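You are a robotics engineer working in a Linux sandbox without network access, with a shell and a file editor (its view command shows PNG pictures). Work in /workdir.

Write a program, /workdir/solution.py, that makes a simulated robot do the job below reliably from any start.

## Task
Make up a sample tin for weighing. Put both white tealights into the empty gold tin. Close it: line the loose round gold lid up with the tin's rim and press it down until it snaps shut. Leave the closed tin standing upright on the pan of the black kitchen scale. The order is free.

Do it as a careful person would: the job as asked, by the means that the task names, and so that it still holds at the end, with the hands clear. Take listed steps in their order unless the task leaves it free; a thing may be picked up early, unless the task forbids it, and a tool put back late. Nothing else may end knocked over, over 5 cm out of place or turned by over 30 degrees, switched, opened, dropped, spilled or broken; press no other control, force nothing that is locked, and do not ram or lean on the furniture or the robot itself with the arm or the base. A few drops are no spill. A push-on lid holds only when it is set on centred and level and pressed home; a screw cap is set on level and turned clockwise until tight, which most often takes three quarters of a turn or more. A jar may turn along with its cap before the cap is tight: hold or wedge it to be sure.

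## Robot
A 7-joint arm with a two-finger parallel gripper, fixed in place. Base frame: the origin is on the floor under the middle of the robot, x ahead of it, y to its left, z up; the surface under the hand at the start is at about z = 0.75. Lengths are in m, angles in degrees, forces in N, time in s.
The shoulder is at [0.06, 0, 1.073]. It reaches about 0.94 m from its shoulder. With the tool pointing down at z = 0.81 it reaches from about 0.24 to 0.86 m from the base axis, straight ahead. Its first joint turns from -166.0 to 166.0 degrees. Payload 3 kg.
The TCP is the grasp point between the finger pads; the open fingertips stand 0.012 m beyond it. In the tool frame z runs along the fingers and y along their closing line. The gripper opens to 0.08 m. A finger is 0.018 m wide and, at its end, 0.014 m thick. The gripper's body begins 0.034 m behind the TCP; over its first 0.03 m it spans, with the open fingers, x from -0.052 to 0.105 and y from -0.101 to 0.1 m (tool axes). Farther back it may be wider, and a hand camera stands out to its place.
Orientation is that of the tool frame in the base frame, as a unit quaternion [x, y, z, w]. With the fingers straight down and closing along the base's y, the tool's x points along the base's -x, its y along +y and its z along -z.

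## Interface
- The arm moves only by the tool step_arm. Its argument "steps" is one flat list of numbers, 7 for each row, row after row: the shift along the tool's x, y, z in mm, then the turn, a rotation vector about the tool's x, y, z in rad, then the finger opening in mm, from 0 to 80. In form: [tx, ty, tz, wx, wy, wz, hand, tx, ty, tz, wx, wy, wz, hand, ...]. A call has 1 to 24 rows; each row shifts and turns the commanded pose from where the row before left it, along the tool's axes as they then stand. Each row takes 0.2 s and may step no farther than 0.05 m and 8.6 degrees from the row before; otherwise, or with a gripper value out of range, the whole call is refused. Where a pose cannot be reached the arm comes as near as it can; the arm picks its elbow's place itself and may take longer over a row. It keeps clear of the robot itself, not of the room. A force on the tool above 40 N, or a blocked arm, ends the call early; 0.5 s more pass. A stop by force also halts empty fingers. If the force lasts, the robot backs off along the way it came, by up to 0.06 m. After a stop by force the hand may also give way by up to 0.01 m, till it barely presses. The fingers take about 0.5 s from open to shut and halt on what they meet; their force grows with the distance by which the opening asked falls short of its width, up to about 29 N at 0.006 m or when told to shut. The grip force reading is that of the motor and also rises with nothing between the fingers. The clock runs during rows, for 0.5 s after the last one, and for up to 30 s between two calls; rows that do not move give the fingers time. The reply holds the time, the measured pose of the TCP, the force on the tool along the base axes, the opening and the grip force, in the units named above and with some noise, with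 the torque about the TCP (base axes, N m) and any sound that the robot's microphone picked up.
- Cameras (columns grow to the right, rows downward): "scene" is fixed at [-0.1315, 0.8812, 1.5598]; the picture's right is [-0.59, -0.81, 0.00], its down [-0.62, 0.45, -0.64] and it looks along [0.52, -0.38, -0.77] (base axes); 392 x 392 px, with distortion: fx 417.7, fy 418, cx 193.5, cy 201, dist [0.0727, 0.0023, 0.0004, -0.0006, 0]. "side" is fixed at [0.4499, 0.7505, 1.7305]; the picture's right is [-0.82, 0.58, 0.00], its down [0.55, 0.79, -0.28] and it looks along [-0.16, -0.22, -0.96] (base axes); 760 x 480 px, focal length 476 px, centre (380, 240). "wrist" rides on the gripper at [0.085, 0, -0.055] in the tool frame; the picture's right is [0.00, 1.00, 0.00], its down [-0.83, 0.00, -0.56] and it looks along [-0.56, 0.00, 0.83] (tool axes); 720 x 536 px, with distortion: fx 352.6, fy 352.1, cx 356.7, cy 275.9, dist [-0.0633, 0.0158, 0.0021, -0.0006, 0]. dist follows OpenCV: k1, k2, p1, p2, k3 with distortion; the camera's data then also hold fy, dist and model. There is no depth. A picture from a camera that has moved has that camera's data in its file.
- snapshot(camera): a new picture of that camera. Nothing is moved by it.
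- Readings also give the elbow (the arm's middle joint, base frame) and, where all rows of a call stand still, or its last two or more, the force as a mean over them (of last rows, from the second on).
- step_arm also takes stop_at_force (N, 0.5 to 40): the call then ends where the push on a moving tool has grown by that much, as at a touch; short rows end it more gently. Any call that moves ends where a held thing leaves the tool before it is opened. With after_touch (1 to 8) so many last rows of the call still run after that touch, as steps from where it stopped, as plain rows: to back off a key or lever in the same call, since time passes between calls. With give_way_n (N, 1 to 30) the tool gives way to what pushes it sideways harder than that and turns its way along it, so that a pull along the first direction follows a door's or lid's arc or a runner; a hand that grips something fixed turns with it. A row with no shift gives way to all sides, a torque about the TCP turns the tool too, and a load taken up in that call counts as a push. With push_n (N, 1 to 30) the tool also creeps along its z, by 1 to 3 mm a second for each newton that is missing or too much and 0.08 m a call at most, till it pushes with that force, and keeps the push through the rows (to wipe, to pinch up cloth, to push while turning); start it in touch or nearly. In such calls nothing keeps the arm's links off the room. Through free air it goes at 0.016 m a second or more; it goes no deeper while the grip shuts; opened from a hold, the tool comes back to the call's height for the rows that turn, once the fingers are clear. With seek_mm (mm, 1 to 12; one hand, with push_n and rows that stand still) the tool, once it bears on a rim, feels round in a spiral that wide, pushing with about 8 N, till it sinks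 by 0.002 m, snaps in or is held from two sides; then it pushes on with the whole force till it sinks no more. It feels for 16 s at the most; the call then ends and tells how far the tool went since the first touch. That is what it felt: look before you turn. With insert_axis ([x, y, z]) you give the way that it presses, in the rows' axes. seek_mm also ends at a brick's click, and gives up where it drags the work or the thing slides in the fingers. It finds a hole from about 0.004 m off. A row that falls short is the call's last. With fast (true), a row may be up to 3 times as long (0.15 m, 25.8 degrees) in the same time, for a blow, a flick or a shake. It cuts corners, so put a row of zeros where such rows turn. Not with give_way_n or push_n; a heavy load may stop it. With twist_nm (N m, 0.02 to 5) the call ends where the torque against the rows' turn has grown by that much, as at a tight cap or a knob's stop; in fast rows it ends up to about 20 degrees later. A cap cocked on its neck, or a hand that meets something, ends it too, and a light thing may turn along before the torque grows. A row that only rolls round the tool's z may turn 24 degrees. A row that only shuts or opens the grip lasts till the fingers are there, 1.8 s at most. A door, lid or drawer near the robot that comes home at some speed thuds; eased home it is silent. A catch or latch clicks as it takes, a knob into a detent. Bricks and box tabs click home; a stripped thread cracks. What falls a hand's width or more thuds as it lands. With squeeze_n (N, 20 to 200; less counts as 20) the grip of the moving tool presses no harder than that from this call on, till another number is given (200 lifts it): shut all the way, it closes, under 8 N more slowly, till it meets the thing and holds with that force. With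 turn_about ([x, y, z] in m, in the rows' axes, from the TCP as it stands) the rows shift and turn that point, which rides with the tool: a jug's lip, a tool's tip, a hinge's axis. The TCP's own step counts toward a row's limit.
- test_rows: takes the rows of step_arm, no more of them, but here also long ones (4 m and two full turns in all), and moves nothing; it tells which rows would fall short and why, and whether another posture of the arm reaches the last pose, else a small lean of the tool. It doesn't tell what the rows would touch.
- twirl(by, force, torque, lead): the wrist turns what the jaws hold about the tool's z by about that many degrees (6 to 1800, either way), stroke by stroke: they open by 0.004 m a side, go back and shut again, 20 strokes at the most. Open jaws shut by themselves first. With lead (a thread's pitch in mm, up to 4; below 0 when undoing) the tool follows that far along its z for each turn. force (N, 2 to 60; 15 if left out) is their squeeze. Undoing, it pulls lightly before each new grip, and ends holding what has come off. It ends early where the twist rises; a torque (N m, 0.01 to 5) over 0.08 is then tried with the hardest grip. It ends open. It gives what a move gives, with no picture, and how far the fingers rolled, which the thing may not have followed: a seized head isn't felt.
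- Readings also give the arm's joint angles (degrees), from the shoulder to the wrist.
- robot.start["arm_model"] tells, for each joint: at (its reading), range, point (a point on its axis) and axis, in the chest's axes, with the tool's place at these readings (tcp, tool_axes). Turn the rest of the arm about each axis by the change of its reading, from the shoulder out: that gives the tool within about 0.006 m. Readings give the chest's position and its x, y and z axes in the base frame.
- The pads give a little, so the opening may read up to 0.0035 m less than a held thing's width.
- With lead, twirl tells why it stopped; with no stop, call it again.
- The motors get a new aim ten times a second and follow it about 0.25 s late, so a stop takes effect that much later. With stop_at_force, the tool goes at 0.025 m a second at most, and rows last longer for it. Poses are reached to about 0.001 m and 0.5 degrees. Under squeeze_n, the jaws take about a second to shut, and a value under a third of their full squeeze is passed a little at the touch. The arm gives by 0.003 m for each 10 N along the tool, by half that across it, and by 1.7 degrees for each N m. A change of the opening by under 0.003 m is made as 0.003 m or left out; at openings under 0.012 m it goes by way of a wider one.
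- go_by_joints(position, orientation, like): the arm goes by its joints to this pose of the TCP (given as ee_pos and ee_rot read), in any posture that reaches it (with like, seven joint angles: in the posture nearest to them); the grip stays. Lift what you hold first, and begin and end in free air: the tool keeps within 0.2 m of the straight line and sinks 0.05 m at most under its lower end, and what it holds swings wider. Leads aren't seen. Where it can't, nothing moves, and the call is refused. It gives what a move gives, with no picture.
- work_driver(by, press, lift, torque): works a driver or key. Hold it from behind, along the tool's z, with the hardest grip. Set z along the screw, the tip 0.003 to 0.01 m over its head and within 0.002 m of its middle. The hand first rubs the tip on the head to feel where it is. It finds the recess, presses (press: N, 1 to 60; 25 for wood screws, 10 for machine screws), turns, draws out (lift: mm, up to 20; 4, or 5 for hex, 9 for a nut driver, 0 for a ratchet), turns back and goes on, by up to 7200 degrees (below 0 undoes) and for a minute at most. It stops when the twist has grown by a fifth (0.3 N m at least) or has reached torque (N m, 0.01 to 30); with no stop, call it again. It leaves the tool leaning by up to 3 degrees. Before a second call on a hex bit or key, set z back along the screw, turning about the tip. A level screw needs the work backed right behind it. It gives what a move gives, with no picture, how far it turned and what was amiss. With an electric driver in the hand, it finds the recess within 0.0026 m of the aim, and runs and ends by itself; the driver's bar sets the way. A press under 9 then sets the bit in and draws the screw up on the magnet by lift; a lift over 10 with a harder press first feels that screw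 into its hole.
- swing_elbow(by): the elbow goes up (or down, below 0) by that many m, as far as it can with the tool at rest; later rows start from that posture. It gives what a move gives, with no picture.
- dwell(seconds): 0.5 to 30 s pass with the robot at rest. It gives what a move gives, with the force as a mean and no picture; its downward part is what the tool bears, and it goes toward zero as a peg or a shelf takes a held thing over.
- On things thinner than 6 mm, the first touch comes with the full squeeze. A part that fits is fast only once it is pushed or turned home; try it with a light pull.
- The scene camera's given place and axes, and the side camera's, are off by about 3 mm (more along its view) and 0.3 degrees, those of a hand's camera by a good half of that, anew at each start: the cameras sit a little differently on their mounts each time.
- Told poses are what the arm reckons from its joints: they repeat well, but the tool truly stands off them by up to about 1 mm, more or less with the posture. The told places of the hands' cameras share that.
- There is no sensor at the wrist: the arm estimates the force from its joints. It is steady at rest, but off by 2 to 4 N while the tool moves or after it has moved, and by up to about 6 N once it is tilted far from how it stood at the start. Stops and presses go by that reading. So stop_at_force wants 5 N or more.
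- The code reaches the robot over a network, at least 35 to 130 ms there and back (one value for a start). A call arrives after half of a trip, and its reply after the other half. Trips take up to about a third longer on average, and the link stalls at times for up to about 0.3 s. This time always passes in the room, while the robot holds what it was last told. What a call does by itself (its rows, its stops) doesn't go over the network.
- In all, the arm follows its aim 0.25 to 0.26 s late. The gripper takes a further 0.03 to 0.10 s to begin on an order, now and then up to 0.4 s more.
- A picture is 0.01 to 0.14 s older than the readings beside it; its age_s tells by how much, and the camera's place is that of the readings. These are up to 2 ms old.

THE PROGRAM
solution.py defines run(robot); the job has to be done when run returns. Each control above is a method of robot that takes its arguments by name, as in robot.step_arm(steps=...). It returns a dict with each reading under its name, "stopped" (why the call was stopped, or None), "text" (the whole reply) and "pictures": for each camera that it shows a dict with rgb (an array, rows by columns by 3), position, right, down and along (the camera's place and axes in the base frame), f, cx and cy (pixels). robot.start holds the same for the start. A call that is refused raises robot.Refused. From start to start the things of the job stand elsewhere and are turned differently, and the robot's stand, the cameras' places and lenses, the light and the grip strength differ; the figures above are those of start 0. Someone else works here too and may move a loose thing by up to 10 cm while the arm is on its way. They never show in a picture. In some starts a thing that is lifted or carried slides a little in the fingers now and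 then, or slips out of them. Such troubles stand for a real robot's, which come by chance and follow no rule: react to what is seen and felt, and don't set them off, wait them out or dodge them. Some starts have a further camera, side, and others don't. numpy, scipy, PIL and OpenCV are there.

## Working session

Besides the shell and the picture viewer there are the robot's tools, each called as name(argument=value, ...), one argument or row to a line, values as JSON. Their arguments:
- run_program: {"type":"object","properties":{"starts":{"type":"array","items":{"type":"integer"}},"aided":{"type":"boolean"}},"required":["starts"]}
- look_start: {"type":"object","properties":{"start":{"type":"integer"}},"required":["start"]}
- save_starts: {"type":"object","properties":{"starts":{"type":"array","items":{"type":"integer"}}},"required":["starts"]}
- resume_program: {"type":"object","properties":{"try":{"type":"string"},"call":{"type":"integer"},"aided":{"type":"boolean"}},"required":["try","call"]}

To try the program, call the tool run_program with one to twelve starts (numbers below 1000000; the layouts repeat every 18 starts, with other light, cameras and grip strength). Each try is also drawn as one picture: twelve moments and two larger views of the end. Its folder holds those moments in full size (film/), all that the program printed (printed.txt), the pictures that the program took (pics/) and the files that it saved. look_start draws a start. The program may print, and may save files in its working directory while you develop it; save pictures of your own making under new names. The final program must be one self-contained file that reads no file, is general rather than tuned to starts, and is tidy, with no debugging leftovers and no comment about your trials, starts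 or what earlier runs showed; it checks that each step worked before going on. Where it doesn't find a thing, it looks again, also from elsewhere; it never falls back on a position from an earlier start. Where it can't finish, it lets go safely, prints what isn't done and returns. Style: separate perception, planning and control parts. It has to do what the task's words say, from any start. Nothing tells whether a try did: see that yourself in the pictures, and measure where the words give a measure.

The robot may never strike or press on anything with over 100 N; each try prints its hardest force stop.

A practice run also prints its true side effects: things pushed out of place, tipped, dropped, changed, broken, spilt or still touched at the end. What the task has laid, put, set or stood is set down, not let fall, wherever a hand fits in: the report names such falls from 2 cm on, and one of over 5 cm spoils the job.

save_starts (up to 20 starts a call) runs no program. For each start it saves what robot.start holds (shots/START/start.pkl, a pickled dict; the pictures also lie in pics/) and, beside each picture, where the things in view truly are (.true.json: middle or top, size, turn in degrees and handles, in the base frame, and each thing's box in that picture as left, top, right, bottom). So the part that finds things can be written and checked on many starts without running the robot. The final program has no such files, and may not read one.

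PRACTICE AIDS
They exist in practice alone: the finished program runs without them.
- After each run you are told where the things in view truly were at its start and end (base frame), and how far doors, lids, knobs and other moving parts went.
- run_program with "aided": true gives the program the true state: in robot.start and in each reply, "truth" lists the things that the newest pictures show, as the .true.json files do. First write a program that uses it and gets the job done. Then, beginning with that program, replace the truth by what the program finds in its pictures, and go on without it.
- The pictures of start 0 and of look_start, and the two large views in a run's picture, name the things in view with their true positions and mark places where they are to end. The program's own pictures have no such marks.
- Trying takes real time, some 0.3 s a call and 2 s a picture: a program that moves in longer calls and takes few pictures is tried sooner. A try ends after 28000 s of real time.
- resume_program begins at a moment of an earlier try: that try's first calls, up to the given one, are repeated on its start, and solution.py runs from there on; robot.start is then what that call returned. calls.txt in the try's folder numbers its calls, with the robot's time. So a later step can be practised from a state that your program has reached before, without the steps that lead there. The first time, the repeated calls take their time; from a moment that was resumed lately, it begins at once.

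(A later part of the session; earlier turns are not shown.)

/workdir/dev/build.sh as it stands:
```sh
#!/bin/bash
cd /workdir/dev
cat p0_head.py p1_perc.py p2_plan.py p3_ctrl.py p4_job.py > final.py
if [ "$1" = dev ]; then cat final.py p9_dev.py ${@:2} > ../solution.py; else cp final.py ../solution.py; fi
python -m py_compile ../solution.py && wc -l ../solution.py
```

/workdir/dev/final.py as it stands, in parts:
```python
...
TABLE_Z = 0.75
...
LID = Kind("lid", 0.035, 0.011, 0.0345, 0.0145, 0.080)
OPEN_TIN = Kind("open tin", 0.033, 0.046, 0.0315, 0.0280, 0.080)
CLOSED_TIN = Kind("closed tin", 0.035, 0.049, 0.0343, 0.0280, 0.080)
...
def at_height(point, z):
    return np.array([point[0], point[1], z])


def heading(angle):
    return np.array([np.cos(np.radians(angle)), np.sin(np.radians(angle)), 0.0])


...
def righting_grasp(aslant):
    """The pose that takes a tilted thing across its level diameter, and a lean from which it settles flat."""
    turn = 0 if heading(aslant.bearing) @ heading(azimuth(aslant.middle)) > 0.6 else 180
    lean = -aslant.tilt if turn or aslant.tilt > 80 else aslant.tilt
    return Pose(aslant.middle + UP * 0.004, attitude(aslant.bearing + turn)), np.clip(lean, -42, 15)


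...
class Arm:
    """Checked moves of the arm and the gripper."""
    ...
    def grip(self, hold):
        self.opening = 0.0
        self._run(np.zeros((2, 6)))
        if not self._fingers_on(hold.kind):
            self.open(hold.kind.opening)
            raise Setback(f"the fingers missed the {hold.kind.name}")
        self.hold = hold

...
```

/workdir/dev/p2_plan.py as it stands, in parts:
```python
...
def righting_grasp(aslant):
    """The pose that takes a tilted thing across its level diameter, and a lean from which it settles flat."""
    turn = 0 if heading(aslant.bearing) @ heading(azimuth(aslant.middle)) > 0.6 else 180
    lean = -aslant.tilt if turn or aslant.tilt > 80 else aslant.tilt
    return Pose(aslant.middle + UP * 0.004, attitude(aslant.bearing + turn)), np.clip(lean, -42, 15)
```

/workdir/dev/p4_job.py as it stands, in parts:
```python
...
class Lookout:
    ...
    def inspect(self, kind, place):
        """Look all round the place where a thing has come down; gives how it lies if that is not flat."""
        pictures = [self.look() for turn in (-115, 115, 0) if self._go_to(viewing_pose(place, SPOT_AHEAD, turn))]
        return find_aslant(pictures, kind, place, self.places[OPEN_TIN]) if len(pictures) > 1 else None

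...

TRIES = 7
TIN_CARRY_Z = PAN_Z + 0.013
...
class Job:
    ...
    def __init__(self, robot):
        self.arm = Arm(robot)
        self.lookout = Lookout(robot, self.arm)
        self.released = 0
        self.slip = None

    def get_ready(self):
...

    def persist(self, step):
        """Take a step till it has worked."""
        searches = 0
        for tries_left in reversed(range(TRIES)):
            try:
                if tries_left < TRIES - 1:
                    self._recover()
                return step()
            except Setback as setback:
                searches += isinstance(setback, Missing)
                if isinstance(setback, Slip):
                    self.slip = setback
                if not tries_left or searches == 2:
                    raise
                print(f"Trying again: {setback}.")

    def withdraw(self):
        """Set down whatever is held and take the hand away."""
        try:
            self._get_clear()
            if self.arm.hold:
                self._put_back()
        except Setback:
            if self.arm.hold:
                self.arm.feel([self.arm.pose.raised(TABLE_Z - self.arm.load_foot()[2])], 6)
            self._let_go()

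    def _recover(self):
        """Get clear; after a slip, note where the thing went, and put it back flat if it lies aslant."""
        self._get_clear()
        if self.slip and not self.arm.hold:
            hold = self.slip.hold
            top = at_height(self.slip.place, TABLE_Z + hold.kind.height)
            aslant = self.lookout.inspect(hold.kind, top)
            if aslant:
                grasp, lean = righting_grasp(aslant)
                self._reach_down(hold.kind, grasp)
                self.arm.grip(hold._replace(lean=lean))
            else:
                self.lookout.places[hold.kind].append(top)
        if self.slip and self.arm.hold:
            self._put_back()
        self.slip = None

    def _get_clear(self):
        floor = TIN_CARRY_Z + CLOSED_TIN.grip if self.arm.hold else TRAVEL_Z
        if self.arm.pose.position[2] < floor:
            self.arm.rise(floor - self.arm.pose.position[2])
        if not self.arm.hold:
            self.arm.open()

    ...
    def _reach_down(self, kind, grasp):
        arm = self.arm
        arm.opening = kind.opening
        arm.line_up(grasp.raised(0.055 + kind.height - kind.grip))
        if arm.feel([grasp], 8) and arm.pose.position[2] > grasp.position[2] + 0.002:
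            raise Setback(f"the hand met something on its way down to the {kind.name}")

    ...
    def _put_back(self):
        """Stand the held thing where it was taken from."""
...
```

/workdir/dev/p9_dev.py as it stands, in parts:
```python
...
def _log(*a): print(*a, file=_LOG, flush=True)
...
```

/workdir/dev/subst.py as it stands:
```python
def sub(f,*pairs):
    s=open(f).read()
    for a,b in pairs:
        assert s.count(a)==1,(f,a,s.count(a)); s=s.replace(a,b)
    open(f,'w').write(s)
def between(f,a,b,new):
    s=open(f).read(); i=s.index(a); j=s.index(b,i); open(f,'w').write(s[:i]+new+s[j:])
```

run_program(
  starts=[49,50,51,52,53],
  aided=true,
)

```text
start 49: the program ran to its end; ended at 290 s after 192 calls; force stops 0; side effects: none; picture: runs/019_start49/film.png
truly, at the start (base frame, m): tealight middle [0.37, -0.32, 0.758], turned -90.0 degrees; candle tin middle [0.4, -0.18, 0.773], turned -90.0 degrees; tealight middle [0.52, -0.08, 0.758], turned -90.0 degrees; kitchen scale pan top [0.638, -0.3, 0.768], turned -90.0 degrees; kitchen scale tare button middle [0.534, -0.355, 0.769], slid to -0.0 (shut 0.0, open 0.002)
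truly, at the end (base frame, m): tealight middle [0.635, -0.297, 0.78], turned 47.0 degrees; candle tin middle [0.638, -0.302, 0.791], turned -103.0 degrees; tealight middle [0.635, -0.297, 0.797], turned -78.0 degrees; kitchen scale pan top [0.638, -0.3, 0.768], turned -90.0 degrees; tin lid middle [0.638, -0.302, 0.812], turned 112.0 degrees; kitchen scale middle [0.62, -0.3, 0.759], turned -90.0 degrees; kitchen scale tare button middle [0.534, -0.355, 0.769], slid to -0.0 (shut 0.0, open 0.002); stirring stick middle [0.76, -0.153, 0.829], turned -90.0 degrees; stirrer pot middle [0.76, -0.13, 0.79], turned -90.0 degrees; wax pellet tub middle [0.88, -0.23, 0.803], turned -90.0 degrees; fragrance bottle cap middle [0.799, -0.024, 0.805], turned -76.0 degrees; fragrance bottle middle [0.799, -0.024, 0.779], turned -76.0 degrees; dial middle [0.9, -0.4, 0.798], turned to 0.0 degrees (shut 0.0, open 355.0); kitchen timer middle [0.9, -0.4, 0.767], turned -90.0 degrees; melter power switch middle [0.707, -0.624, 0.81], turned to 90.0 degrees (shut 0.0, open 90.0); wax tap middle [0.685, -0.688, 0.964], turned to 0.0 degrees (shut 0.0, open 90.0)
truly, parts that move: kitchen scale tare button slides from 0 (shut) to 2 (open) mm: -0 at the start, -0 to -0 on the way, -0 at the end; melter power switch turns from 0 (shut) to 90 (open) degrees: 90 at the start, 90 to 90 on the way, 90 at the end; dial turns from 0 (shut) to 355 (open) degrees: 0 at the start, 0 to 0 on the way, 0 at the end; wax tap turns from 0 (shut) to 90 (open) degrees: 0 at the start, 0 to 0 on the way, 0 at the end; melter thermostat turns from 0 (shut) to 135 (open) degrees: 45 at the start, 45 to 45 on the way, 45 at the end
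STAGED tealight [0.383, -0.224, 0.769] 90
Trying again: the tealight slipped out of the fingers.
STAGED tin lid [0.365, -0.165, 0.782] 57
Trying again: the lid slipped out of the fingers.
STAGED candle tin [0.456, -0.222, 0.784] 87
Trying again: the closed tin slipped out of the fingers.
Done: the closed tin stands on the scale with both tealights in it.

start 50: the program ran to its end; ended at 287 s after 190 calls; force stops 0; side effects: none; picture: runs/019_start50/film.png
truly, at the start (base frame, m): tealight middle [0.27, 0.42, 0.758], turned 0.0 degrees; candle tin middle [0.13, 0.45, 0.773], turned 0.0 degrees; tealight middle [0.03, 0.57, 0.758], turned 0.0 degrees; kitchen scale pan top [0.25, 0.688, 0.768], turned 0.0 degrees; tin lid middle [0.0, 0.45, 0.755], turned 0.0 degrees; kitchen scale tare button middle [0.305, 0.584, 0.769], slid to -0.0 (shut 0.0, open 0.002); kitchen scale middle [0.25, 0.67, 0.759], turned 0.0 degrees
truly, at the end (base frame, m): tealight middle [0.25, 0.682, 0.797], turned -44.0 degrees; candle tin middle [0.252, 0.692, 0.791], turned -15.0 degrees; tealight middle [0.25, 0.682, 0.78], turned -56.0 degrees; kitchen scale pan top [0.25, 0.688, 0.768], turned 0.0 degrees; tin lid middle [0.252, 0.692, 0.812], turned 104.0 degrees; kitchen scale tare button middle [0.305, 0.584, 0.769], slid to -0.0 (shut 0.0, open 0.002); kitchen scale middle [0.25, 0.67, 0.759], turned 0.0 degrees; stirring stick middle [0.103, 0.81, 0.829], turned 0.0 degrees; stirrer pot middle [0.08, 0.81, 0.79], turned 0.0 degrees; wax pellet tub middle [0.18, 0.93, 0.803], turned 0.0 degrees; fragrance bottle cap middle [-0.026, 0.849, 0.805], turned 14.0 degrees; dial middle [0.35, 0.95, 0.798], turned to 0.0 degrees (shut 0.0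, open 355.0); fragrance bottle middle [-0.026, 0.849, 0.779], turned 14.0 degrees; melter power switch middle [0.574, 0.757, 0.81], turned to 90.0 degrees (shut 0.0, open 90.0); kitchen timer middle [0.35, 0.95, 0.767], turned 0.0 degrees; wax tap middle [0.638, 0.735, 0.964], turned to 0.0 degrees (shut 0.0, open 90.0)
truly, parts that move: kitchen scale tare button slides from 0 (shut) to 2 (open) mm: -0 at the start, -0 to -0 on the way, -0 at the end; melter power switch turns from 0 (shut) to 90 (open) degrees: 90 at the start, 90 to 90 on the way, 90 at the end; wax tap turns from 0 (shut) to 90 (open) degrees: 0 at the start, 0 to 0 on the way, 0 at the end; dial turns from 0 (shut) to 355 (open) degrees: 0 at the start, 0 to 0 on the way, 0 at the end
STAGED tealight [0.19, 0.445, 0.769] 90
Trying again: the tealight slipped out of the fingers.
STAGED tin lid [0.109, 0.483, 0.782] 57
Trying again: the lid slipped out of the fingers.
STAGED candle tin [0.188, 0.538, 0.783] 25
Trying again: the closed tin slipped out of the fingers.
Done: the closed tin stands on the scale with both tealights in it.

start 51: the program ran to its end; ended at 302 s after 196 calls; force stops 0; side effects: none; picture: runs/019_start51/film.png
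truly, at the start (base frame, m): tealight middle [0.37, -0.22, 0.758], turned -90.0 degrees; candle tin middle [0.4, -0.08, 0.773], turned -90.0 degrees; tealight middle [0.52, 0.02, 0.758], turned -90.0 degrees; kitchen scale pan top [0.638, -0.2, 0.768], turned -90.0 degrees; stirring stick middle [0.76, -0.053, 0.829], turned -90.0 degrees; kitchen scale tare button middle [0.534, -0.255, 0.769], slid to -0.0 (shut 0.0, open 0.002); kitchen scale middle [0.62, -0.2, 0.759], turned -90.0 degrees; tin lid middle [0.4, 0.05, 0.755], turned -90.0 degrees; stirrer pot middle [0.76, -0.03, 0.79], turned -90.0 degrees; fragrance bottle cap middle [0.799, 0.076, 0.805], turned -76.0 degrees
truly, at the end (base frame, m): tealight middle [0.636, -0.196, 0.797], turned -132.0 degrees; candle tin middle [0.637, -0.199, 0.791], turned -95.0 degrees; tealight middle [0.63, -0.194, 0.78], turned -136.0 degrees; kitchen scale pan top [0.638, -0.2, 0.768], turned -90.0 degrees; tin lid middle [0.637, -0.199, 0.812], turned 118.0 degrees; kitchen scale middle [0.62, -0.2, 0.759], turned -90.0 degrees; kitchen scale tare button middle [0.534, -0.255, 0.769], slid to -0.0 (shut 0.0, open 0.002); stirring stick middle [0.76, -0.053, 0.829], turned -90.0 degrees; stirrer pot middle [0.76, -0.03, 0.79], turned -90.0 degrees; wax pellet tub middle [0.88, -0.13, 0.803], turned -90.0 degrees; fragrance bottle cap middle [0.799, 0.076, 0.805], turned -76.0 degrees; dial middle [0.9, -0.3, 0.798], turned to 0.0 degrees (shut 0.0, open 355.0); fragrance bottle middle [0.799, 0.076, 0.779], turned -76.0 degrees; melter power switch middle [0.707, -0.524, 0.81], turned to 90.0 degrees (shut 0.0, open 90.0); kitchen timer middle [0.9, -0.3, 0.767], turned -90.0 degrees; fragrance bottle cap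 middle [0.781, 0.138, 0.805], turned -88.0 degrees
truly, parts that move: kitchen scale tare button slides from 0 (shut) to 2 (open) mm: -0 at the start, -0 to -0 on the way, -0 at the end; melter power switch turns from 0 (shut) to 90 (open) degrees: 90 at the start, 90 to 90 on the way, 90 at the end; dial turns from 0 (shut) to 355 (open) degrees: 0 at the start, 0 to 0 on the way, 0 at the end; wax tap turns from 0 (shut) to 90 (open) degrees: 0 at the start, 0 to 0 on the way, 0 at the end
STAGED tealight [0.403, -0.128, 0.769] 90
Trying again: the tealight slipped out of the fingers.
STAGED tin lid [0.416, -0.11, 0.783] 58
Trying again: the lid slipped out of the fingers.
STAGED candle tin [0.454, -0.114, 0.784] 87
Trying again: the closed tin slipped out of the fingers.
Done: the closed tin stands on the scale with both tealights in it.

start 52: the program ran to its end; ended at 322 s after 231 calls; force stops 0; side effects: tin tipped; picture: runs/019_start52/film.png
truly, at the start (base frame, m): tealight middle [0.27, 0.42, 0.758], turned 0.0 degrees; candle tin middle [0.13, 0.45, 0.773], turned 0.0 degrees; tealight middle [0.03, 0.57, 0.758], turned 0.0 degrees; kitchen scale pan top [0.25, 0.688, 0.768], turned 0.0 degrees; kitchen scale tare button middle [0.305, 0.584, 0.769], slid to -0.0 (shut 0.0, open 0.002); kitchen scale middle [0.25, 0.67, 0.759], turned 0.0 degrees
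truly, at the end (base frame, m): tealight middle [0.165, 0.494, 0.773], turned -76.0 degrees; candle tin middle [0.157, 0.5, 0.784], turned -112.0 degrees; tealight middle [0.148, 0.501, 0.775], turned -114.0 degrees; kitchen scale pan top [0.25, 0.688, 0.768], turned 0.0 degrees
truly, parts that move: kitchen scale tare button slides from 0 (shut) to 2 (open) mm: -0 at the start, -0 to -0 on the way, -0 at the end; melter power switch turns from 0 (shut) to 90 (open) degrees: 90 at the start, 90 to 90 on the way, 90 at the end; wax tap turns from 0 (shut) to 90 (open) degrees: 0 at the start, 0 to 0 on the way, 0 at the end; dial turns from 0 (shut) to 355 (open) degrees: 0 at the start, 0 to 0 on the way, 0 at the end
STAGED tealight [0.232, 0.468, 0.769] 90
Trying again: the tealight slipped out of the fingers.
STAGED tin lid [0.212, 0.485, 0.783] 59
Trying again: the lid slipped out of the fingers.
STAGED candle tin [0.184, 0.503, 0.784] 87
Trying again: the closed tin slipped out of the fingers.
Trying again: no closed tin is to be seen.
Stopped, because no closed tin is to be seen. Not done: standing the tin on the scale.

start 53: the program ran to its end; ended at 313 s after 201 calls; force stops 0; side effects: none; picture: runs/019_start53/film.png
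truly, at the start (base frame, m): tealight middle [0.42, 0.52, 0.758], turned 0.0 degrees; candle tin middle [0.28, 0.55, 0.773], turned 0.0 degrees; tealight middle [0.18, 0.67, 0.758], turned 0.0 degrees; kitchen scale pan top [0.4, 0.788, 0.768], turned 0.0 degrees; tin lid middle [0.15, 0.55, 0.755], turned 0.0 degrees
truly, at the end (base frame, m): tealight middle [0.398, 0.781, 0.797], turned -60.0 degrees; candle tin middle [0.4, 0.791, 0.791], turned -14.0 degrees; tealight middle [0.401, 0.784, 0.78], turned -7.0 degrees; kitchen scale pan top [0.4, 0.788, 0.768], turned 0.0 degrees; tin lid middle [0.4, 0.791, 0.812], turned 98.0 degrees; kitchen scale tare button middle [0.455, 0.684, 0.769], slid to -0.0 (shut 0.0, open 0.002); kitchen scale middle [0.4, 0.77, 0.759], turned 0.0 degrees; stirring stick middle [0.253, 0.91, 0.829], turned 0.0 degrees; stirrer pot middle [0.23, 0.91, 0.79], turned 0.0 degrees; wax pellet tub middle [0.33, 1.03, 0.803], turned 0.0 degrees; fragrance bottle cap middle [0.124, 0.949, 0.805], turned 14.0 degrees; fragrance bottle middle [0.124, 0.949, 0.779], turned 14.0 degrees; dial middle [0.5, 1.05, 0.798], turned to 0.0 degrees (shut 0.0, open 355.0); melter power switch middle [0.724, 0.857, 0.81], turned to 90.0 degrees (shut 0.0, open 90.0); fragrance bottle cap middle [0.062, 0.931, 0.805], turned 2.0 degrees; kitchen timer middle [0.5, 1.05, 0.767], turned 0.0 degrees
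truly, parts that move: kitchen scale tare button slides from 0 (shut) to 2 (open) mm: -0 at the start, -0 to -0 on the way, -0 at the end; dial turns from 0 (shut) to 355 (open) degrees: 0 at the start, 0 to 0 on the way, 0 at the end; melter power switch turns from 0 (shut) to 90 (open) degrees: 90 at the start, 90 to 90 on the way, 90 at the end
STAGED tealight [0.329, 0.553, 0.769] 90
Trying again: the tealight slipped out of the fingers.
STAGED tin lid [0.314, 0.547, 0.783] 56
Trying again: the lid slipped out of the fingers.
Trying again: the lid slipped out of the fingers.
STAGED candle tin [0.331, 0.635, 0.783] 23
Trying again: the closed tin slipped out of the fingers.
Done: the closed tin stands on the scale with both tealights in it.
```

```bash
cd /workdir/dev && python - <<'E'
from subst import *
between('p4_job.py','    def persist','    def withdraw','''    def persist(self, step):
        """Take a step till it has worked."""
        setbacks = []
        while True:
            try:
                if setbacks:
                    self._recover(setbacks)
                return step()
            except Setback as setback:
                setbacks.append(setback)
                if len(setbacks) == TRIES or sum(isinstance(earlier, Missing) for earlier in setbacks) == 3:
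                    raise
                print(f"Trying again: {setback}.")

''')
between('p4_job.py','    def _recover','    def _get_clear','''    def _recover(self, setbacks):
        """Get clear; see where a slipped thing has come down, and put it back flat if it lies aslant."""
        self._get_clear()
        slips = [setback for setback in setbacks if isinstance(setback, Slip)]
        if not slips or self.arm.hold or not isinstance(setbacks[-1], (Slip, Missing)):
            return
        hold = slips[-1].hold
        top = at_height(slips[-1].place, TABLE_Z + hold.kind.height)
        aslant = self.lookout.inspect(hold.kind, top)
        if aslant:
            grasp, lean = righting_grasp(aslant)
            self._reach_down(hold.kind, grasp)
            self.arm.grip(hold._replace(lean=lean))
            self._put_back()
        else:
            self.lookout.places[hold.kind].append(top)

''')
sub('p4_job.py',('        self.slip = None\n',''),('TRIES = 7','TRIES = 9'))
E
./build.sh dev; grep -h find_aslant ../runs/019_start52/log.txt; awk '/find_aslant lid/{c++} c==1' ../runs/019_start53/log.txt | cut -c1-170 | grep -v "find_round.*\[\]" | head -48
```

```text
1207 ../solution.py
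    find_aslant tealight Aslant(middle=([0.2308, 0.4683, 0.7696]), bearing=(333.728), tilt=(89.32224))
    find_aslant lid Aslant(middle=([0.2108, 0.486 , 0.7839]), bearing=(-11.066880000000001), tilt=(58.75584))
    find_aslant closed tin Aslant(middle=([0.1817, 0.5013, 0.7842]), bearing=(263.69791999999995), tilt=(85.89599999999999))
    find_aslant lid Aslant(middle=([0.3123, 0.5477, 0.7827]), bearing=(-10.4448), tilt=(55.3776))
160.5 move/travel/line_up [0.3127, 0.5477, 0.8382] [1.7, -1.2, 1.6] 0.08   
163.6 feel/reach_down/recover [0.3125, 0.5481, 0.786] [0.7, -1.1, 2.3] 0.08   
164.8 grip/recover [0.3124, 0.5482, 0.786] [1.0, -0.9, 1.7] 0.0706   
166.3 move/travel/put_back [0.2973, 0.5483, 0.8505] [0.5, 1.1, 1.2] 0.0 stopped in row 4: the held thing left the tool; the commanded pose is now the measured one  
167.6 open/get_clear/recover [0.2974, 0.5482, 0.8506] [0.5, 1.1, 1.0] 0.08   
172.8 move/travel/go_to [0.2695, 0.5786, 0.851] [0.1, 1.6, 0.7] 0.08   
PIC 28 inspect:lid recover
177.6 move/travel/go_to [0.3382, 0.5489, 0.8508] [-1.8, 2.2, 0.7] 0.08   
PIC 29 inspect:lid recover
181.3 move/travel/go_to [0.2819, 0.5112, 0.8506] [2.5, 2.1, 1.4] 0.08   
PIC 30 inspect:lid recover
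```

```bash
cd /workdir/dev && awk '/find_aslant closed/{c++} c==1' ../runs/019_start52/log.txt | cut -c1-190 | head -14; grep -h "find_aslant" ../runs/019_start53/log.txt;  for s in 49 51; do awk '/find_aslant closed/{c++} c==1' ../runs/019_start$s/log.txt | cut -c1-130 | head -8; done
```

```text
    find_aslant closed tin Aslant(middle=([0.1817, 0.5013, 0.7842]), bearing=(263.69791999999995), tilt=(85.89599999999999))
244.7 move/travel/line_up [0.1812, 0.5002, 0.8638] [-0.8, 0.6, 1.6] 0.0799   
245.5 move/travel/line_up [0.1821, 0.5024, 0.8642] [0.9, 2.4, 1.3] 0.0799   
246.3 move/travel/line_up [0.182, 0.5013, 0.8645] [-0.4, 1.4, 2.7] 0.0799   
250.9 feel/reach_down/recover [0.1821, 0.5012, 0.7881] [-0.1, 1.3, -0.3] 0.0799   
252.6 grip/recover [0.1823, 0.5011, 0.7882] [-0.3, 1.4, -0.3] 0.0645   
256.2 move/travel/put_back [0.1799, 0.488, 0.8283] [-0.8, -0.8, -1.1] 0.0645   
259.1 feel/put_back/recover [0.1807, 0.4872, 0.792] [1.2, -1.4, 0.5] 0.0645 stopped in row 11: the force on the tool changed by as much as was asked; the commanded pose now lies on the row's
260.2 open/let_go/put_back [0.1807, 0.4872, 0.792] [1.1, -1.0, -0.8] 0.0794   
261.2 move/rise/let_go [0.1801, 0.4875, 0.841] [0.5, -1.6, 0.0] 0.0794   
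264.6 move/travel/go_to [0.2329, 0.6168, 0.9587] [-1.7, 0.6, 0.2] 0.0794   
PIC 38 locate_scale weigh_tin
    find_scale Scale(centre=([0.2497, 0.6736, 0.768 ]), yaw=92, pan=([0.249 , 0.6916, 0.768 ]), score=(0.8927073974243784))
266.5 move/travel/go_to [0.1831, 0.4969, 0.929] [1.1, 0.9, -0.6] 0.0794   
    find_aslant tealight Aslant(middle=([0.3272, 0.5536, 0.7685]), bearing=(180.0), tilt=(89.53344))
    find_aslant lid Aslant(middle=([0.3123, 0.5477, 0.7827]), bearing=(-10.4448), tilt=(55.3776))
    find_aslant lid Aslant(middle=([0.3142, 0.5545, 0.7809]), bearing=(9.5552), tilt=(53.54016))
    find_aslant closed tin Aslant(middle=([0.3297, 0.6358, 0.7843]), bearing=(260.7552), tilt=(24.0))
    find_aslant closed tin Aslant(middle=([ 0.454 , -0.2217,  0.7842]), bearing=(170.592), tilt=(85.76639999999999))
252.1 move/travel/line_up [0.4544, -0.2212, 0.8641] [-0.3, -0.3, -0.4] 0.0799   
256.5 feel/reach_down/recover [0.4542, -0.2217, 0.7882] [-1.0, -0.6, -1.7] 0.0799   
257.7 grip/recover [0.4543, -0.2216, 0.7882] [-1.0, -0.4, -1.7] 0.0632   
260.4 move/travel/put_back [0.3945, -0.1814, 0.8281] [0.6, 0.5, -1.9] 0.0632   
263.2 feel/put_back/recover [0.395, -0.1815, 0.7916] [-1.6, 0.3, -0.4] 0.0632 stopped in row 11: the force on the tool changed by 
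264.4 open/let_go/put_back [0.395, -0.1815, 0.7916] [-1.3, 0.0, -2.2] 0.0799   
265.4 move/rise/let_go [0.3937, -0.1815, 0.8419] [-0.6, 0.1, -1.8] 0.0799   
    find_aslant closed tin Aslant(middle=([ 0.4523, -0.113 ,  0.783 ]), bearing=(159.06688), tilt=(86.4))
260.4 move/travel/line_up [0.4519, -0.1135, 0.8637] [-0.4, -1.5, 0.1] 0.0797   
261.2 move/travel/line_up [0.4524, -0.1126, 0.8626] [0.2, -1.9, 0.1] 0.0797   
265.7 feel/reach_down/recover [0.4524, -0.1129, 0.7866] [0.5, 0.2, 0.5] 0.0797   
267.4 grip/recover [0.4523, -0.1128, 0.7864] [0.5, 0.2, 0.5] 0.0638   
270.1 move/travel/put_back [0.3937, -0.0801, 0.8279] [0.7, 1.7, 1.2] 0.0638   
273.2 feel/put_back/recover [0.3925, -0.0796, 0.7899] [2.4, 0.3, 2.4] 0.0638 stopped in row 12: the force on the tool changed by a
274.4 open/let_go/put_back [0.3925, -0.0796, 0.7899] [2.2, 0.2, 1.7] 0.0797   
```

```bash
cd /workdir/dev && sed -i 's/np.clip(lean, -42, 15)/np.clip(lean, -52, 15)/' p2_plan.py && cat > d_fault.py <<'E'
_done = set(); _R = []
def _rng(robot):
    if not _R: _R.append(np.random.default_rng(int(np.asarray(robot.start['pictures']['scene']['rgb']).sum())))
    return _R[0]
def _off(job, lo, hi):
    r = _rng(job.arm.robot); return heading(r.uniform(0, 360)) * r.uniform(lo, hi)
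def _stage(name, f):
    g = getattr(Job, name)
    def h(job, *a):
        if name not in _done:
            _done.add(name); f(job)
        return g(job, *a)
    setattr(Job, name, h)
def _shift(kind):
    def f(job):
        d = _off(job, 0.04, 0.10); _log('FAULT', kind.name, d); job.lookout.places[kind] = [p + d for p in job.lookout.places[kind]]
    return f
def _scale(job):
    d = _off(job, 0.03, 0.10); s = job.lookout.scale; _log('FAULT scale', d); job.lookout.scale = s._replace(centre=s.centre + d, pan=s.pan + d)
_stage('_lower_into_tin', _shift(OPEN_TIN)); _stage('close_tin', _shift(LID)); _stage('_seat_lid', _shift(OPEN_TIN)); _stage('weigh_tin', _shift(CLOSED_TIN)); _stage('_stand_on_pan', _scale)
_hook = hook_path
def hook_path(hold, rim, yaw):
    if 'hook' not in _done:
        _done.add('hook'); r = _R[0]; a = r.uniform(0, 360); m = r.uniform(0.004, 0.014); rim = rim + heading(yaw + a) * m; print('FAULT hook', round(a), round(m, 4))
    return _hook(hold, rim, yaw)
_read1 = Arm._read
def _read2(self, reply):
    try: return _read1(self, reply)
    finally:
        if int(np.asarray(self.robot.start['pictures']['scene']['rgb']).sum()) % 2:
            if self.heard: print('DEAF to', self.heard)
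            self.heard = ''
Arm._read = _read2
E
./build.sh dev d_fault.py
```

```text
1240 ../solution.py
```

run_program(
  starts=[54,55,56,57,58,59],
  aided=true,
)

```text
start 54: the program ran to its end; ended at 131 s after 118 calls; force stops 0; side effects: none; picture: runs/020_start54/film.png
truly, at the start (base frame, m): tealight middle [0.42, 0.52, 0.758], turned 0.0 degrees; candle tin middle [0.28, 0.55, 0.773], turned 0.0 degrees; tealight middle [0.18, 0.67, 0.758], turned 0.0 degrees; kitchen scale pan top [0.4, 0.788, 0.768], turned 0.0 degrees; short candle wick middle [-0.146, 0.73, 0.756], turned 90.0 degrees; short candle wick middle [-0.12, 0.73, 0.756], turned 93.0 degrees; short candle wick middle [-0.095, 0.73, 0.756], turned 96.0 degrees; wooden wick holder middle [-0.035, 0.74, 0.751], turned 88.0 degrees; wooden wick holder middle [-0.005, 0.74, 0.751], turned 95.0 degrees; tealight glass middle [-0.41, 0.603, 0.764], turned 0.0 degrees; tin lid middle [0.15, 0.55, 0.755], turned 0.0 degrees; wooden gift tag middle [-0.145, 0.86, 0.751], turned 3.0 degrees
truly, at the end (base frame, m): tealight middle [0.405, 0.788, 0.78], turned -64.0 degrees; candle tin middle [0.402, 0.786, 0.791], turned -2.0 degrees; tealight middle [0.402, 0.788, 0.797], turned 15.0 degrees; kitchen scale pan top [0.4, 0.788, 0.768], turned 0.0 degrees; tin lid middle [0.402, 0.786, 0.812], turned 31.0 degrees; kitchen scale tare button middle [0.455, 0.684, 0.769], slid to -0.0 (shut 0.0, open 0.002); kitchen scale middle [0.4, 0.77, 0.759], turned 0.0 degrees; stirring stick middle [0.253, 0.91, 0.829], turned 0.0 degrees; stirrer pot middle [0.23, 0.91, 0.79], turned 0.0 degrees; wax pellet tub middle [0.33, 1.03, 0.803], turned 0.0 degrees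; fragrance bottle cap middle [0.124, 0.949, 0.805], turned 14.0 degrees; fragrance bottle middle [0.124, 0.949, 0.779], turned 14.0 degrees; dial middle [0.5, 1.05, 0.798], turned to 0.0 degrees (shut 0.0, open 355.0); melter power switch middle [0.724, 0.857, 0.81], turned to 90.0 degrees (shut 0.0, open 90.0); fragrance bottle cap middle [0.062, 0.931, 0.805], turned 2.0 degrees; kitchen timer middle [0.5, 1.05, 0.767], turned 0.0 degrees
truly, parts that move: kitchen scale tare button slides from 0 (shut) to 2 (open) mm: -0 at the start, -0 to -0 on the way, -0 at the end; dial turns from 0 (shut) to 355 (open) degrees: 0 at the start, 0 to 0 on the way, 0 at the end; melter power switch turns from 0 (shut) to 90 (open) degrees: 90 at the start, 90 to 90 on the way, 90 at the end; wax tap turns from 0 (shut) to 90 (open) degrees: 0 at the start, 0 to 0 on the way, 0 at the end
FAULT hook 356 0.0058
DEAF to snap
Done: the closed tin stands on the scale with both tealights in it.

start 55: the program ran to its end; ended at 131 s after 118 calls; force stops 0; side effects: none; picture: runs/020_start55/film.png
truly, at the start (base frame, m): tealight middle [0.42, 0.42, 0.758], turned 0.0 degrees; candle tin middle [0.28, 0.45, 0.773], turned 0.0 degrees; tealight middle [0.18, 0.57, 0.758], turned 0.0 degrees; kitchen scale pan top [0.4, 0.688, 0.768], turned 0.0 degrees; short candle wick middle [-0.095, 0.63, 0.756], turned 96.0 degrees; short candle wick middle [-0.12, 0.63, 0.756], turned 93.0 degrees; wooden wick holder middle [-0.035, 0.64, 0.751], turned 88.0 degrees; wooden wick holder middle [-0.005, 0.64, 0.751], turned 95.0 degrees; tin lid middle [0.15, 0.45, 0.755], turned 0.0 degrees; short candle wick middle [-0.146, 0.63, 0.756], turned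 90.0 degrees
truly, at the end (base frame, m): tealight middle [0.397, 0.69, 0.78], turned -60.0 degrees; candle tin middle [0.399, 0.687, 0.791], turned 0.0 degrees; tealight middle [0.399, 0.687, 0.797], turned 17.0 degrees; kitchen scale pan top [0.4, 0.688, 0.768], turned 0.0 degrees; tin lid middle [0.399, 0.687, 0.812], turned 32.0 degrees; kitchen scale middle [0.4, 0.67, 0.759], turned 0.0 degrees; kitchen scale tare button middle [0.455, 0.584, 0.769], slid to -0.0 (shut 0.0, open 0.002); stirring stick middle [0.253, 0.81, 0.829], turned 0.0 degrees; stirrer pot middle [0.23, 0.81, 0.79], turned 0.0 degrees; wax pellet tub middle [0.33, 0.93, 0.803], turned 0.0 degrees; fragrance bottle cap middle [0.124, 0.849, 0.805], turned 14.0 degrees; fragrance bottle middle [0.124, 0.849, 0.779], turned 14.0 degrees; dial middle [0.5, 0.95, 0.798], turned to 0.0 degrees (shut 0.0, open 355.0); kitchen timer middle [0.5, 0.95, 0.767], turned 0.0 degrees; melter power switch middle [0.724, 0.757, 0.81], turned to 90.0 degrees (shut 0.0, open 90.0); fragrance bottle cap middle [0.062, 0.831, 0.805], turned 2.0 degrees
truly, parts that move: kitchen scale tare button slides from 0 (shut) to 2 (open) mm: -0 at the start, -0 to -0 on the way, -0 at the end; dial turns from 0 (shut) to 355 (open) degrees: 0 at the start, 0 to 0 on the way, 0 at the end; melter power switch turns from 0 (shut) to 90 (open) degrees: 90 at the start, 90 to 90 on the way, 90 at the end
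FAULT hook 134 0.0051
Done: the closed tin stands on the scale with both tealights in it.

start 56: the program ran to its end; ended at 141 s after 117 calls; force stops 0; side effects: none; picture: runs/020_start56/film.png
truly, at the start (base frame, m): tealight middle [0.32, 0.42, 0.758], turned 0.0 degrees; candle tin middle [0.18, 0.45, 0.773], turned 0.0 degrees; tealight middle [0.08, 0.57, 0.758], turned 0.0 degrees; kitchen scale pan top [0.3, 0.688, 0.768], turned 0.0 degrees; kitchen scale tare button middle [0.355, 0.584, 0.769], slid to -0.0 (shut 0.0, open 0.002); kitchen scale middle [0.3, 0.67, 0.759], turned 0.0 degrees; tin lid middle [0.05, 0.45, 0.755], turned 0.0 degrees
truly, at the end (base frame, m): tealight middle [0.294, 0.679, 0.797], turned -62.0 degrees; candle tin middle [0.3, 0.687, 0.791], turned -5.0 degrees; tealight middle [0.299, 0.69, 0.78], turned 10.0 degrees; kitchen scale pan top [0.3, 0.688, 0.768], turned 0.0 degrees; tin lid middle [0.3, 0.687, 0.812], turned 41.0 degrees; kitchen scale tare button middle [0.355, 0.584, 0.769], slid to -0.0 (shut 0.0, open 0.002); kitchen scale middle [0.3, 0.67, 0.759], turned 0.0 degrees; stirring stick middle [0.153, 0.81, 0.829], turned 0.0 degrees; stirrer pot middle [0.13, 0.81, 0.79], turned 0.0 degrees; wax pellet tub middle [0.23, 0.93, 0.803], turned 0.0 degrees; fragrance bottle cap middle [0.024, 0.849, 0.805], turned 14.0 degrees; dial middle [0.4, 0.95, 0.798], turned to 0.0 degrees (shut 0.0, open 355.0); fragrance bottle middle [0.024, 0.849, 0.779], turned 14.0 degrees; melter power switch middle [0.624, 0.757, 0.81], turned to 90.0 degrees (shut 0.0, open 90.0); kitchen timer middle [0.4, 0.95, 0.767], turned 0.0 degrees; wax tap middle [0.688, 0.735, 0.964], turned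 to 0.0 degrees (shut 0.0, open 90.0)
truly, parts that move: kitchen scale tare button slides from 0 (shut) to 2 (open) mm: -0 at the start, -0 to -0 on the way, -0 at the end; dial turns from 0 (shut) to 355 (open) degrees: 0 at the start, 0 to 0 on the way, 0 at the end; melter power switch turns from 0 (shut) to 90 (open) degrees: 90 at the start, 90 to 90 on the way, 90 at the end; wax tap turns from 0 (shut) to 90 (open) degrees: 0 at the start, 0 to 0 on the way, 0 at the end; melter thermostat turns from 0 (shut) to 135 (open) degrees: 45 at the start, 45 to 45 on the way, 45 at the end
FAULT hook 332 0.005
DEAF to snap
Done: the closed tin stands on the scale with both tealights in it.

start 57: the program ran to its end; ended at 163 s after 138 calls; force stops 0; side effects: none; picture: runs/020_start57/film.png
truly, at the start (base frame, m): tealight middle [0.27, 0.47, 0.758], turned 0.0 degrees; candle tin middle [0.13, 0.5, 0.773], turned 0.0 degrees; tealight middle [0.03, 0.62, 0.758], turned 0.0 degrees; kitchen scale pan top [0.25, 0.738, 0.768], turned 0.0 degrees; tin lid middle [0.0, 0.5, 0.755], turned 0.0 degrees; wooden wick holder middle [-0.155, 0.69, 0.751], turned 95.0 degrees
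truly, at the end (base frame, m): tealight middle [0.251, 0.732, 0.797], turned 0.0 degrees; candle tin middle [0.249, 0.733, 0.791], turned -7.0 degrees; tealight middle [0.25, 0.737, 0.78], turned -47.0 degrees; kitchen scale pan top [0.25, 0.738, 0.768], turned 0.0 degrees; tin lid middle [0.249, 0.733, 0.812], turned -6.0 degrees; kitchen scale tare button middle [0.305, 0.634, 0.769], slid to -0.0 (shut 0.0, open 0.002); kitchen scale middle [0.25, 0.72, 0.759], turned 0.0 degrees; stirring stick middle [0.103, 0.86, 0.829], turned 0.0 degrees; stirrer pot middle [0.08, 0.86, 0.79], turned 0.0 degrees; wax pellet tub middle [0.18, 0.98, 0.803], turned 0.0 degrees; fragrance bottle cap middle [-0.026, 0.899, 0.805], turned 14.0 degrees; dial middle [0.35, 1.0, 0.798], turned to 0.0 degrees (shut 0.0, open 355.0); melter power switch middle [0.574, 0.807, 0.81], turned to 90.0 degrees (shut 0.0, open 90.0); fragrance bottle middle [-0.026, 0.899, 0.779], turned 14.0 degrees; kitchen timer middle [0.35, 1.0, 0.767], turned 0.0 degrees; fragrance bottle middle [-0.088, 0.881, 0.779], turned 2.0 degrees
truly, parts that move: kitchen scale tare button slides from 0 (shut) to 2 (open) mm: -0 at the start, -0 to -0 on the way, -0 at the end; melter power switch turns from 0 (shut) to 90 (open) degrees: 90 at the start, 90 to 90 on the way, 90 at the end; melter thermostat turns from 0 (shut) to 135 (open) degrees: 45 at the start, 45 to 45 on the way, 45 at the end; dial turns from 0 (shut) to 355 (open) degrees: 0 at the start, 0 to 0 on the way, 0 at the end
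Trying again: the fingers missed the tealight.
FAULT hook 225 0.0112
DEAF to snap
Done: the closed tin stands on the scale with both tealights in it.

start 58: the program ran to its end; ended at 141 s after 125 calls; force stops 0; side effects: none; picture: runs/020_start58/film.png
truly, at the start (base frame, m): tealight middle [0.32, 0.42, 0.758], turned 0.0 degrees; candle tin middle [0.18, 0.45, 0.773], turned 0.0 degrees; tealight middle [0.08, 0.57, 0.758], turned 0.0 degrees; kitchen scale pan top [0.3, 0.688, 0.768], turned 0.0 degrees; tin lid middle [0.05, 0.45, 0.755], turned 0.0 degrees; kitchen scale tare button middle [0.355, 0.584, 0.769], slid to -0.0 (shut 0.0, open 0.002); kitchen scale middle [0.3, 0.67, 0.759], turned 0.0 degrees; wooden wick holder middle [-0.105, 0.64, 0.751], turned 95.0 degrees
truly, at the end (base frame, m): tealight middle [0.304, 0.687, 0.797], turned -63.0 degrees; candle tin middle [0.301, 0.682, 0.791], turned -3.0 degrees; tealight middle [0.302, 0.682, 0.78], turned 13.0 degrees; kitchen scale pan top [0.3, 0.688, 0.768], turned 0.0 degrees; tin lid middle [0.301, 0.682, 0.812], turned 45.0 degrees; kitchen scale tare button middle [0.355, 0.584, 0.769], slid to -0.0 (shut 0.0, open 0.002); kitchen scale middle [0.3, 0.67, 0.759], turned 0.0 degrees; stirring stick middle [0.153, 0.81, 0.829], turned 0.0 degrees; stirrer pot middle [0.13, 0.81, 0.79], turned 0.0 degrees; wax pellet tub middle [0.23, 0.93, 0.803], turned 0.0 degrees; fragrance bottle cap middle [0.024, 0.849, 0.805], turned 14.0 degrees; dial middle [0.4, 0.95, 0.798], turned to 0.0 degrees (shut 0.0, open 355.0); fragrance bottle middle [0.024, 0.849, 0.779], turned 14.0 degrees; melter power switch middle [0.624, 0.757, 0.81], turned to 90.0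 degrees (shut 0.0, open 90.0); kitchen timer middle [0.4, 0.95, 0.767], turned 0.0 degrees; fragrance bottle cap middle [-0.038, 0.831, 0.805], turned 2.0 degrees
truly, parts that move: kitchen scale tare button slides from 0 (shut) to 2 (open) mm: -0 at the start, -0 to -0 on the way, -0 at the end; dial turns from 0 (shut) to 355 (open) degrees: 0 at the start, 0 to 0 on the way, 0 at the end; melter power switch turns from 0 (shut) to 90 (open) degrees: 90 at the start, 90 to 90 on the way, 90 at the end
FAULT hook 122 0.0112
DEAF to snap
Done: the closed tin stands on the scale with both tealights in it.

start 59: the program ran to its end; ended at 144 s after 124 calls; force stops 0; side effects: none; picture: runs/020_start59/film.png
truly, at the start (base frame, m): tealight middle [0.27, 0.42, 0.758], turned 0.0 degrees; candle tin middle [0.13, 0.45, 0.773], turned 0.0 degrees; tealight middle [0.03, 0.57, 0.758], turned 0.0 degrees; kitchen scale pan top [0.25, 0.688, 0.768], turned 0.0 degrees; tin lid middle [0.0, 0.45, 0.755], turned 0.0 degrees; kitchen scale tare button middle [0.305, 0.584, 0.769], slid to -0.0 (shut 0.0, open 0.002); kitchen scale middle [0.25, 0.67, 0.759], turned 0.0 degrees; wooden wick holder middle [-0.155, 0.64, 0.751], turned 95.0 degrees; stirring stick middle [0.103, 0.81, 0.829], turned 0.0 degrees; wooden wick holder middle [-0.185, 0.64, 0.751], turned 88.0 degrees; stirrer pot middle [0.08, 0.81, 0.79], turned 0.0 degrees; short candle wick middle [-0.245, 0.63, 0.756], turned 96.0 degrees
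truly, at the end (base frame, m): tealight middle [0.244, 0.682, 0.797], turned -49.0 degrees; candle tin middle [0.25, 0.683, 0.791], turned -7.0 degrees; tealight middle [0.25, 0.685, 0.78], turned -49.0 degrees; kitchen scale pan top [0.25, 0.688, 0.768], turned 0.0 degrees; tin lid middle [0.25, 0.683, 0.812], turned 37.0 degrees; kitchen scale tare button middle [0.305, 0.584, 0.769], slid to -0.0 (shut 0.0, open 0.002); kitchen scale middle [0.25, 0.67, 0.759], turned 0.0 degrees; stirring stick middle [0.103, 0.81, 0.829], turned 0.0 degrees; stirrer pot middle [0.08, 0.81, 0.79], turned 0.0 degrees; wax pellet tub middle [0.18, 0.93, 0.803], turned 0.0 degrees; fragrance bottle cap middle [-0.026, 0.849, 0.805], turned 14.0 degrees; dial middle [0.35, 0.95, 0.798], turned to 0.0 degrees (shut 0.0, open 355.0); melter power switch middle [0.574, 0.757, 0.81], turned to 90.0 degrees (shut 0.0, open 90.0); fragrance bottle middle [-0.026, 0.849, 0.779], turned 14.0 degrees; kitchen timer middle [0.35, 0.95, 0.767], turned 0.0 degrees; fragrance bottle cap middle [-0.088, 0.831, 0.805], turned 2.0 degrees
truly, parts that move: kitchen scale tare button slides from 0 (shut) to 2 (open) mm: -0 at the start, -0 to -0 on the way, -0 at the end; dial turns from 0 (shut) to 355 (open) degrees: 0 at the start, 0 to 0 on the way, 0 at the end; melter power switch turns from 0 (shut) to 90 (open) degrees: 90 at the start, 90 to 90 on the way, 90 at the end; wax tap turns from 0 (shut) to 90 (open) degrees: 0 at the start, 0 to 0 on the way, 0 at the end; melter thermostat turns from 0 (shut) to 135 (open) degrees: 45 at the start, 45 to 45 on the way, 45 at the end
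FAULT hook 357 0.0132
DEAF to snap
Done: the closed tin stands on the scale with both tealights in it.
```

```bash
cd /workdir/dev && grep "tin_has_risen" ../runs/020_*/log.txt | cut -c1-100; grep -c "PIC.*search" ../runs/020_*/log.txt; awk '/FAULT open tin/{c++} c==2' ../runs/020_start57/log.txt | grep -v "find_round.*\[\]" | cut -c1-150 | head -44
```

```text
../runs/020_start54/log.txt:    tin_has_risen True
../runs/020_start56/log.txt:    tin_has_risen True
../runs/020_start57/log.txt:    tin_has_risen True
../runs/020_start58/log.txt:    tin_has_risen True
../runs/020_start59/log.txt:    tin_has_risen True
../runs/020_start54/log.txt:0
../runs/020_start55/log.txt:0
../runs/020_start56/log.txt:0
../runs/020_start57/log.txt:0
../runs/020_start58/log.txt:0
../runs/020_start59/log.txt:0
FAULT open tin [0.0248 0.0579 0.    ]
97.5 run/move/travel [0.0792, 0.5373, 0.8405] [-2.7, -0.7, -1.3] 0.0703   
PIC 25 visit:opentin locate seat_lid h close_tin h
    find_round open tin [Circle(centre=([0.1308, 0.5004, 0.796 ]), radius=(0.03126429390649299), quality=(0.975), seen=(1.0))]
100.0 run/move/travel [0.1363, 0.5379, 0.8716] [-1.6, 1.9, -0.7] 0.0703   
PIC 26 visit:opentin locate seat_lid h close_tin h
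    find_round open tin [Circle(centre=([0.131 , 0.5004, 0.796 ]), radius=(0.031219032987399208), quality=(1.0), seen=(1.0))]
    lid_in_hand LidPose(middle=([-0.0011, -0.001 ,  0.0083]), tilt=(0.1296))
102.0 run/move/travel [0.1374, 0.4967, 0.8247] [-2.3, 0.3, -0.2] 0.0703   
102.8 run/move/travel [0.1377, 0.4969, 0.8262] [-1.2, 1.9, 0.8] 0.0703   
106.4 run/feel/seat_lid [0.1357, 0.4867, 0.8105] [-0.8, 2.0, 1.5] 0.0703 stopped in row 15: the force on the tool changed by as much as was asked; the
107.6 run/feel/seat_lid [0.1361, 0.487, 0.8101] [0.4, -0.4, 1.0] 0.0703 stopped in row 3: the force on the tool changed by as much as was asked; the c
109.6 run/move/travel [0.2056, 0.4752, 0.8411] [-1.9, -0.5, 0.5] 0.0703   
PIC 27 visit:opentin locate seat_lid h close_tin h
    find_round open tin [Circle(centre=([0.1302, 0.4957, 0.796 ]), radius=(0.03188892932797751), quality=(0.9666666666666667), seen=(1.0))]
    lid_in_hand LidPose(middle=([-0.0017, -0.001 ,  0.0089]), tilt=(0.8999999999999999))
112.0 run/move/travel [0.1333, 0.4996, 0.8265] [-0.2, 0.5, -1.0] 0.0703   
115.6 run/feel/seat_lid [0.1213, 0.4897, 0.8059] [-0.4, 0.2, -0.8] 0.0703   
116.9 run/feel/seat_lid [0.1216, 0.4898, 0.8035] [-2.5, 0.6, 1.4] 0.0703 stopped in row 4: the force on the tool changed by as much as was asked; the 
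119.1 run/press/press_lid [0.1215, 0.4909, 0.8022] [-1.2, -1.8, 16.3] 0.0703  snap 
120.1 run/press/press_lid [0.1212, 0.4904, 0.8024] [-2.4, 2.3, 2.0] 0.0703   
122.3 run/press/press_lid [0.1215, 0.4917, 0.8019] [-2.6, -2.2, 21.5] 0.0703   
123.5 run/press/press_lid [0.1216, 0.4914, 0.8022] [-1.1, 1.2, 2.9] 0.0703   
124.3 run/move/rise [0.1211, 0.4898, 0.8157] [-1.2, -0.1, -0.8] 0.0703   
PIC 28 press_lid close_tin h
    tin_has_risen True
126.2 run/feel/press_lid [0.1218, 0.4902, 0.8023] [-0.8, 0.4, 1.4] 0.0703 stopped in row 6: the force on the tool changed by as much as was asked; the
127.4 run/open/let_go [0.1218, 0.4902, 0.8022] [-0.2, 1.3, 0.0] 0.0799   
128.4 run/move/rise [0.1217, 0.4904, 0.852] [-1.5, -1.2, -0.4] 0.0799   
FAULT closed tin [ 0.0224 -0.0463  0.    ]
130.4 run/move/travel [0.2368, 0.663, 0.9586] [-1.9, 1.0, -0.3] 0.0799   
PIC 29 locate_scale weigh_tin h
    find_scale Scale(centre=([0.251 , 0.7215, 0.768 ]), yaw=92, pan=([0.2504, 0.7395, 0.768 ]), score=(0.9239263252470798))
132.9 run/move/travel [0.1443, 0.4538, 0.9279] [-1.6, 0.6, 0.1] 0.0799   
PIC 30 visit:closedtin locate pick_up weigh_tin h
    find_round closed tin [Circle(centre=([0.1223, 0.4908, 0.799 ]), radius=(0.033843975402647455), quality=(0.9833333333333333), seen=(1.0))]
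134.1 run/move/travel [0.1237, 0.5016, 0.9296] [-1.7, 2.4, -1.3] 0.0799   
PIC 31 visit:closedtin locate pick_up weigh_tin h
    find_round closed tin [Circle(centre=([0.1214, 0.4911, 0.799 ]), radius=(0.03381293497207638), quality=(0.875), seen=(1.0))]
135.7 run/move/travel [0.1219, 0.4913, 0.8585] [-1.5, 0.3, 0.8] 0.0799   
PIC 32 remeasure:closedtin pick_up weigh_tin h
    find_round closed tin [Circle(centre=([0.1226, 0.4905, 0.799 ]), radius=(0.03362947619425789), quality=(0.9666666666666667), seen=(1.0))]
136.7 run/move/travel [0.1224, 0.4905, 0.8547] [-2.9, 1.0, 1.6] 0.0799   
141.3 run/feel/reach_down [0.1223, 0.4903, 0.7784] [-2.9, -0.8, 0.5] 0.0799   
```

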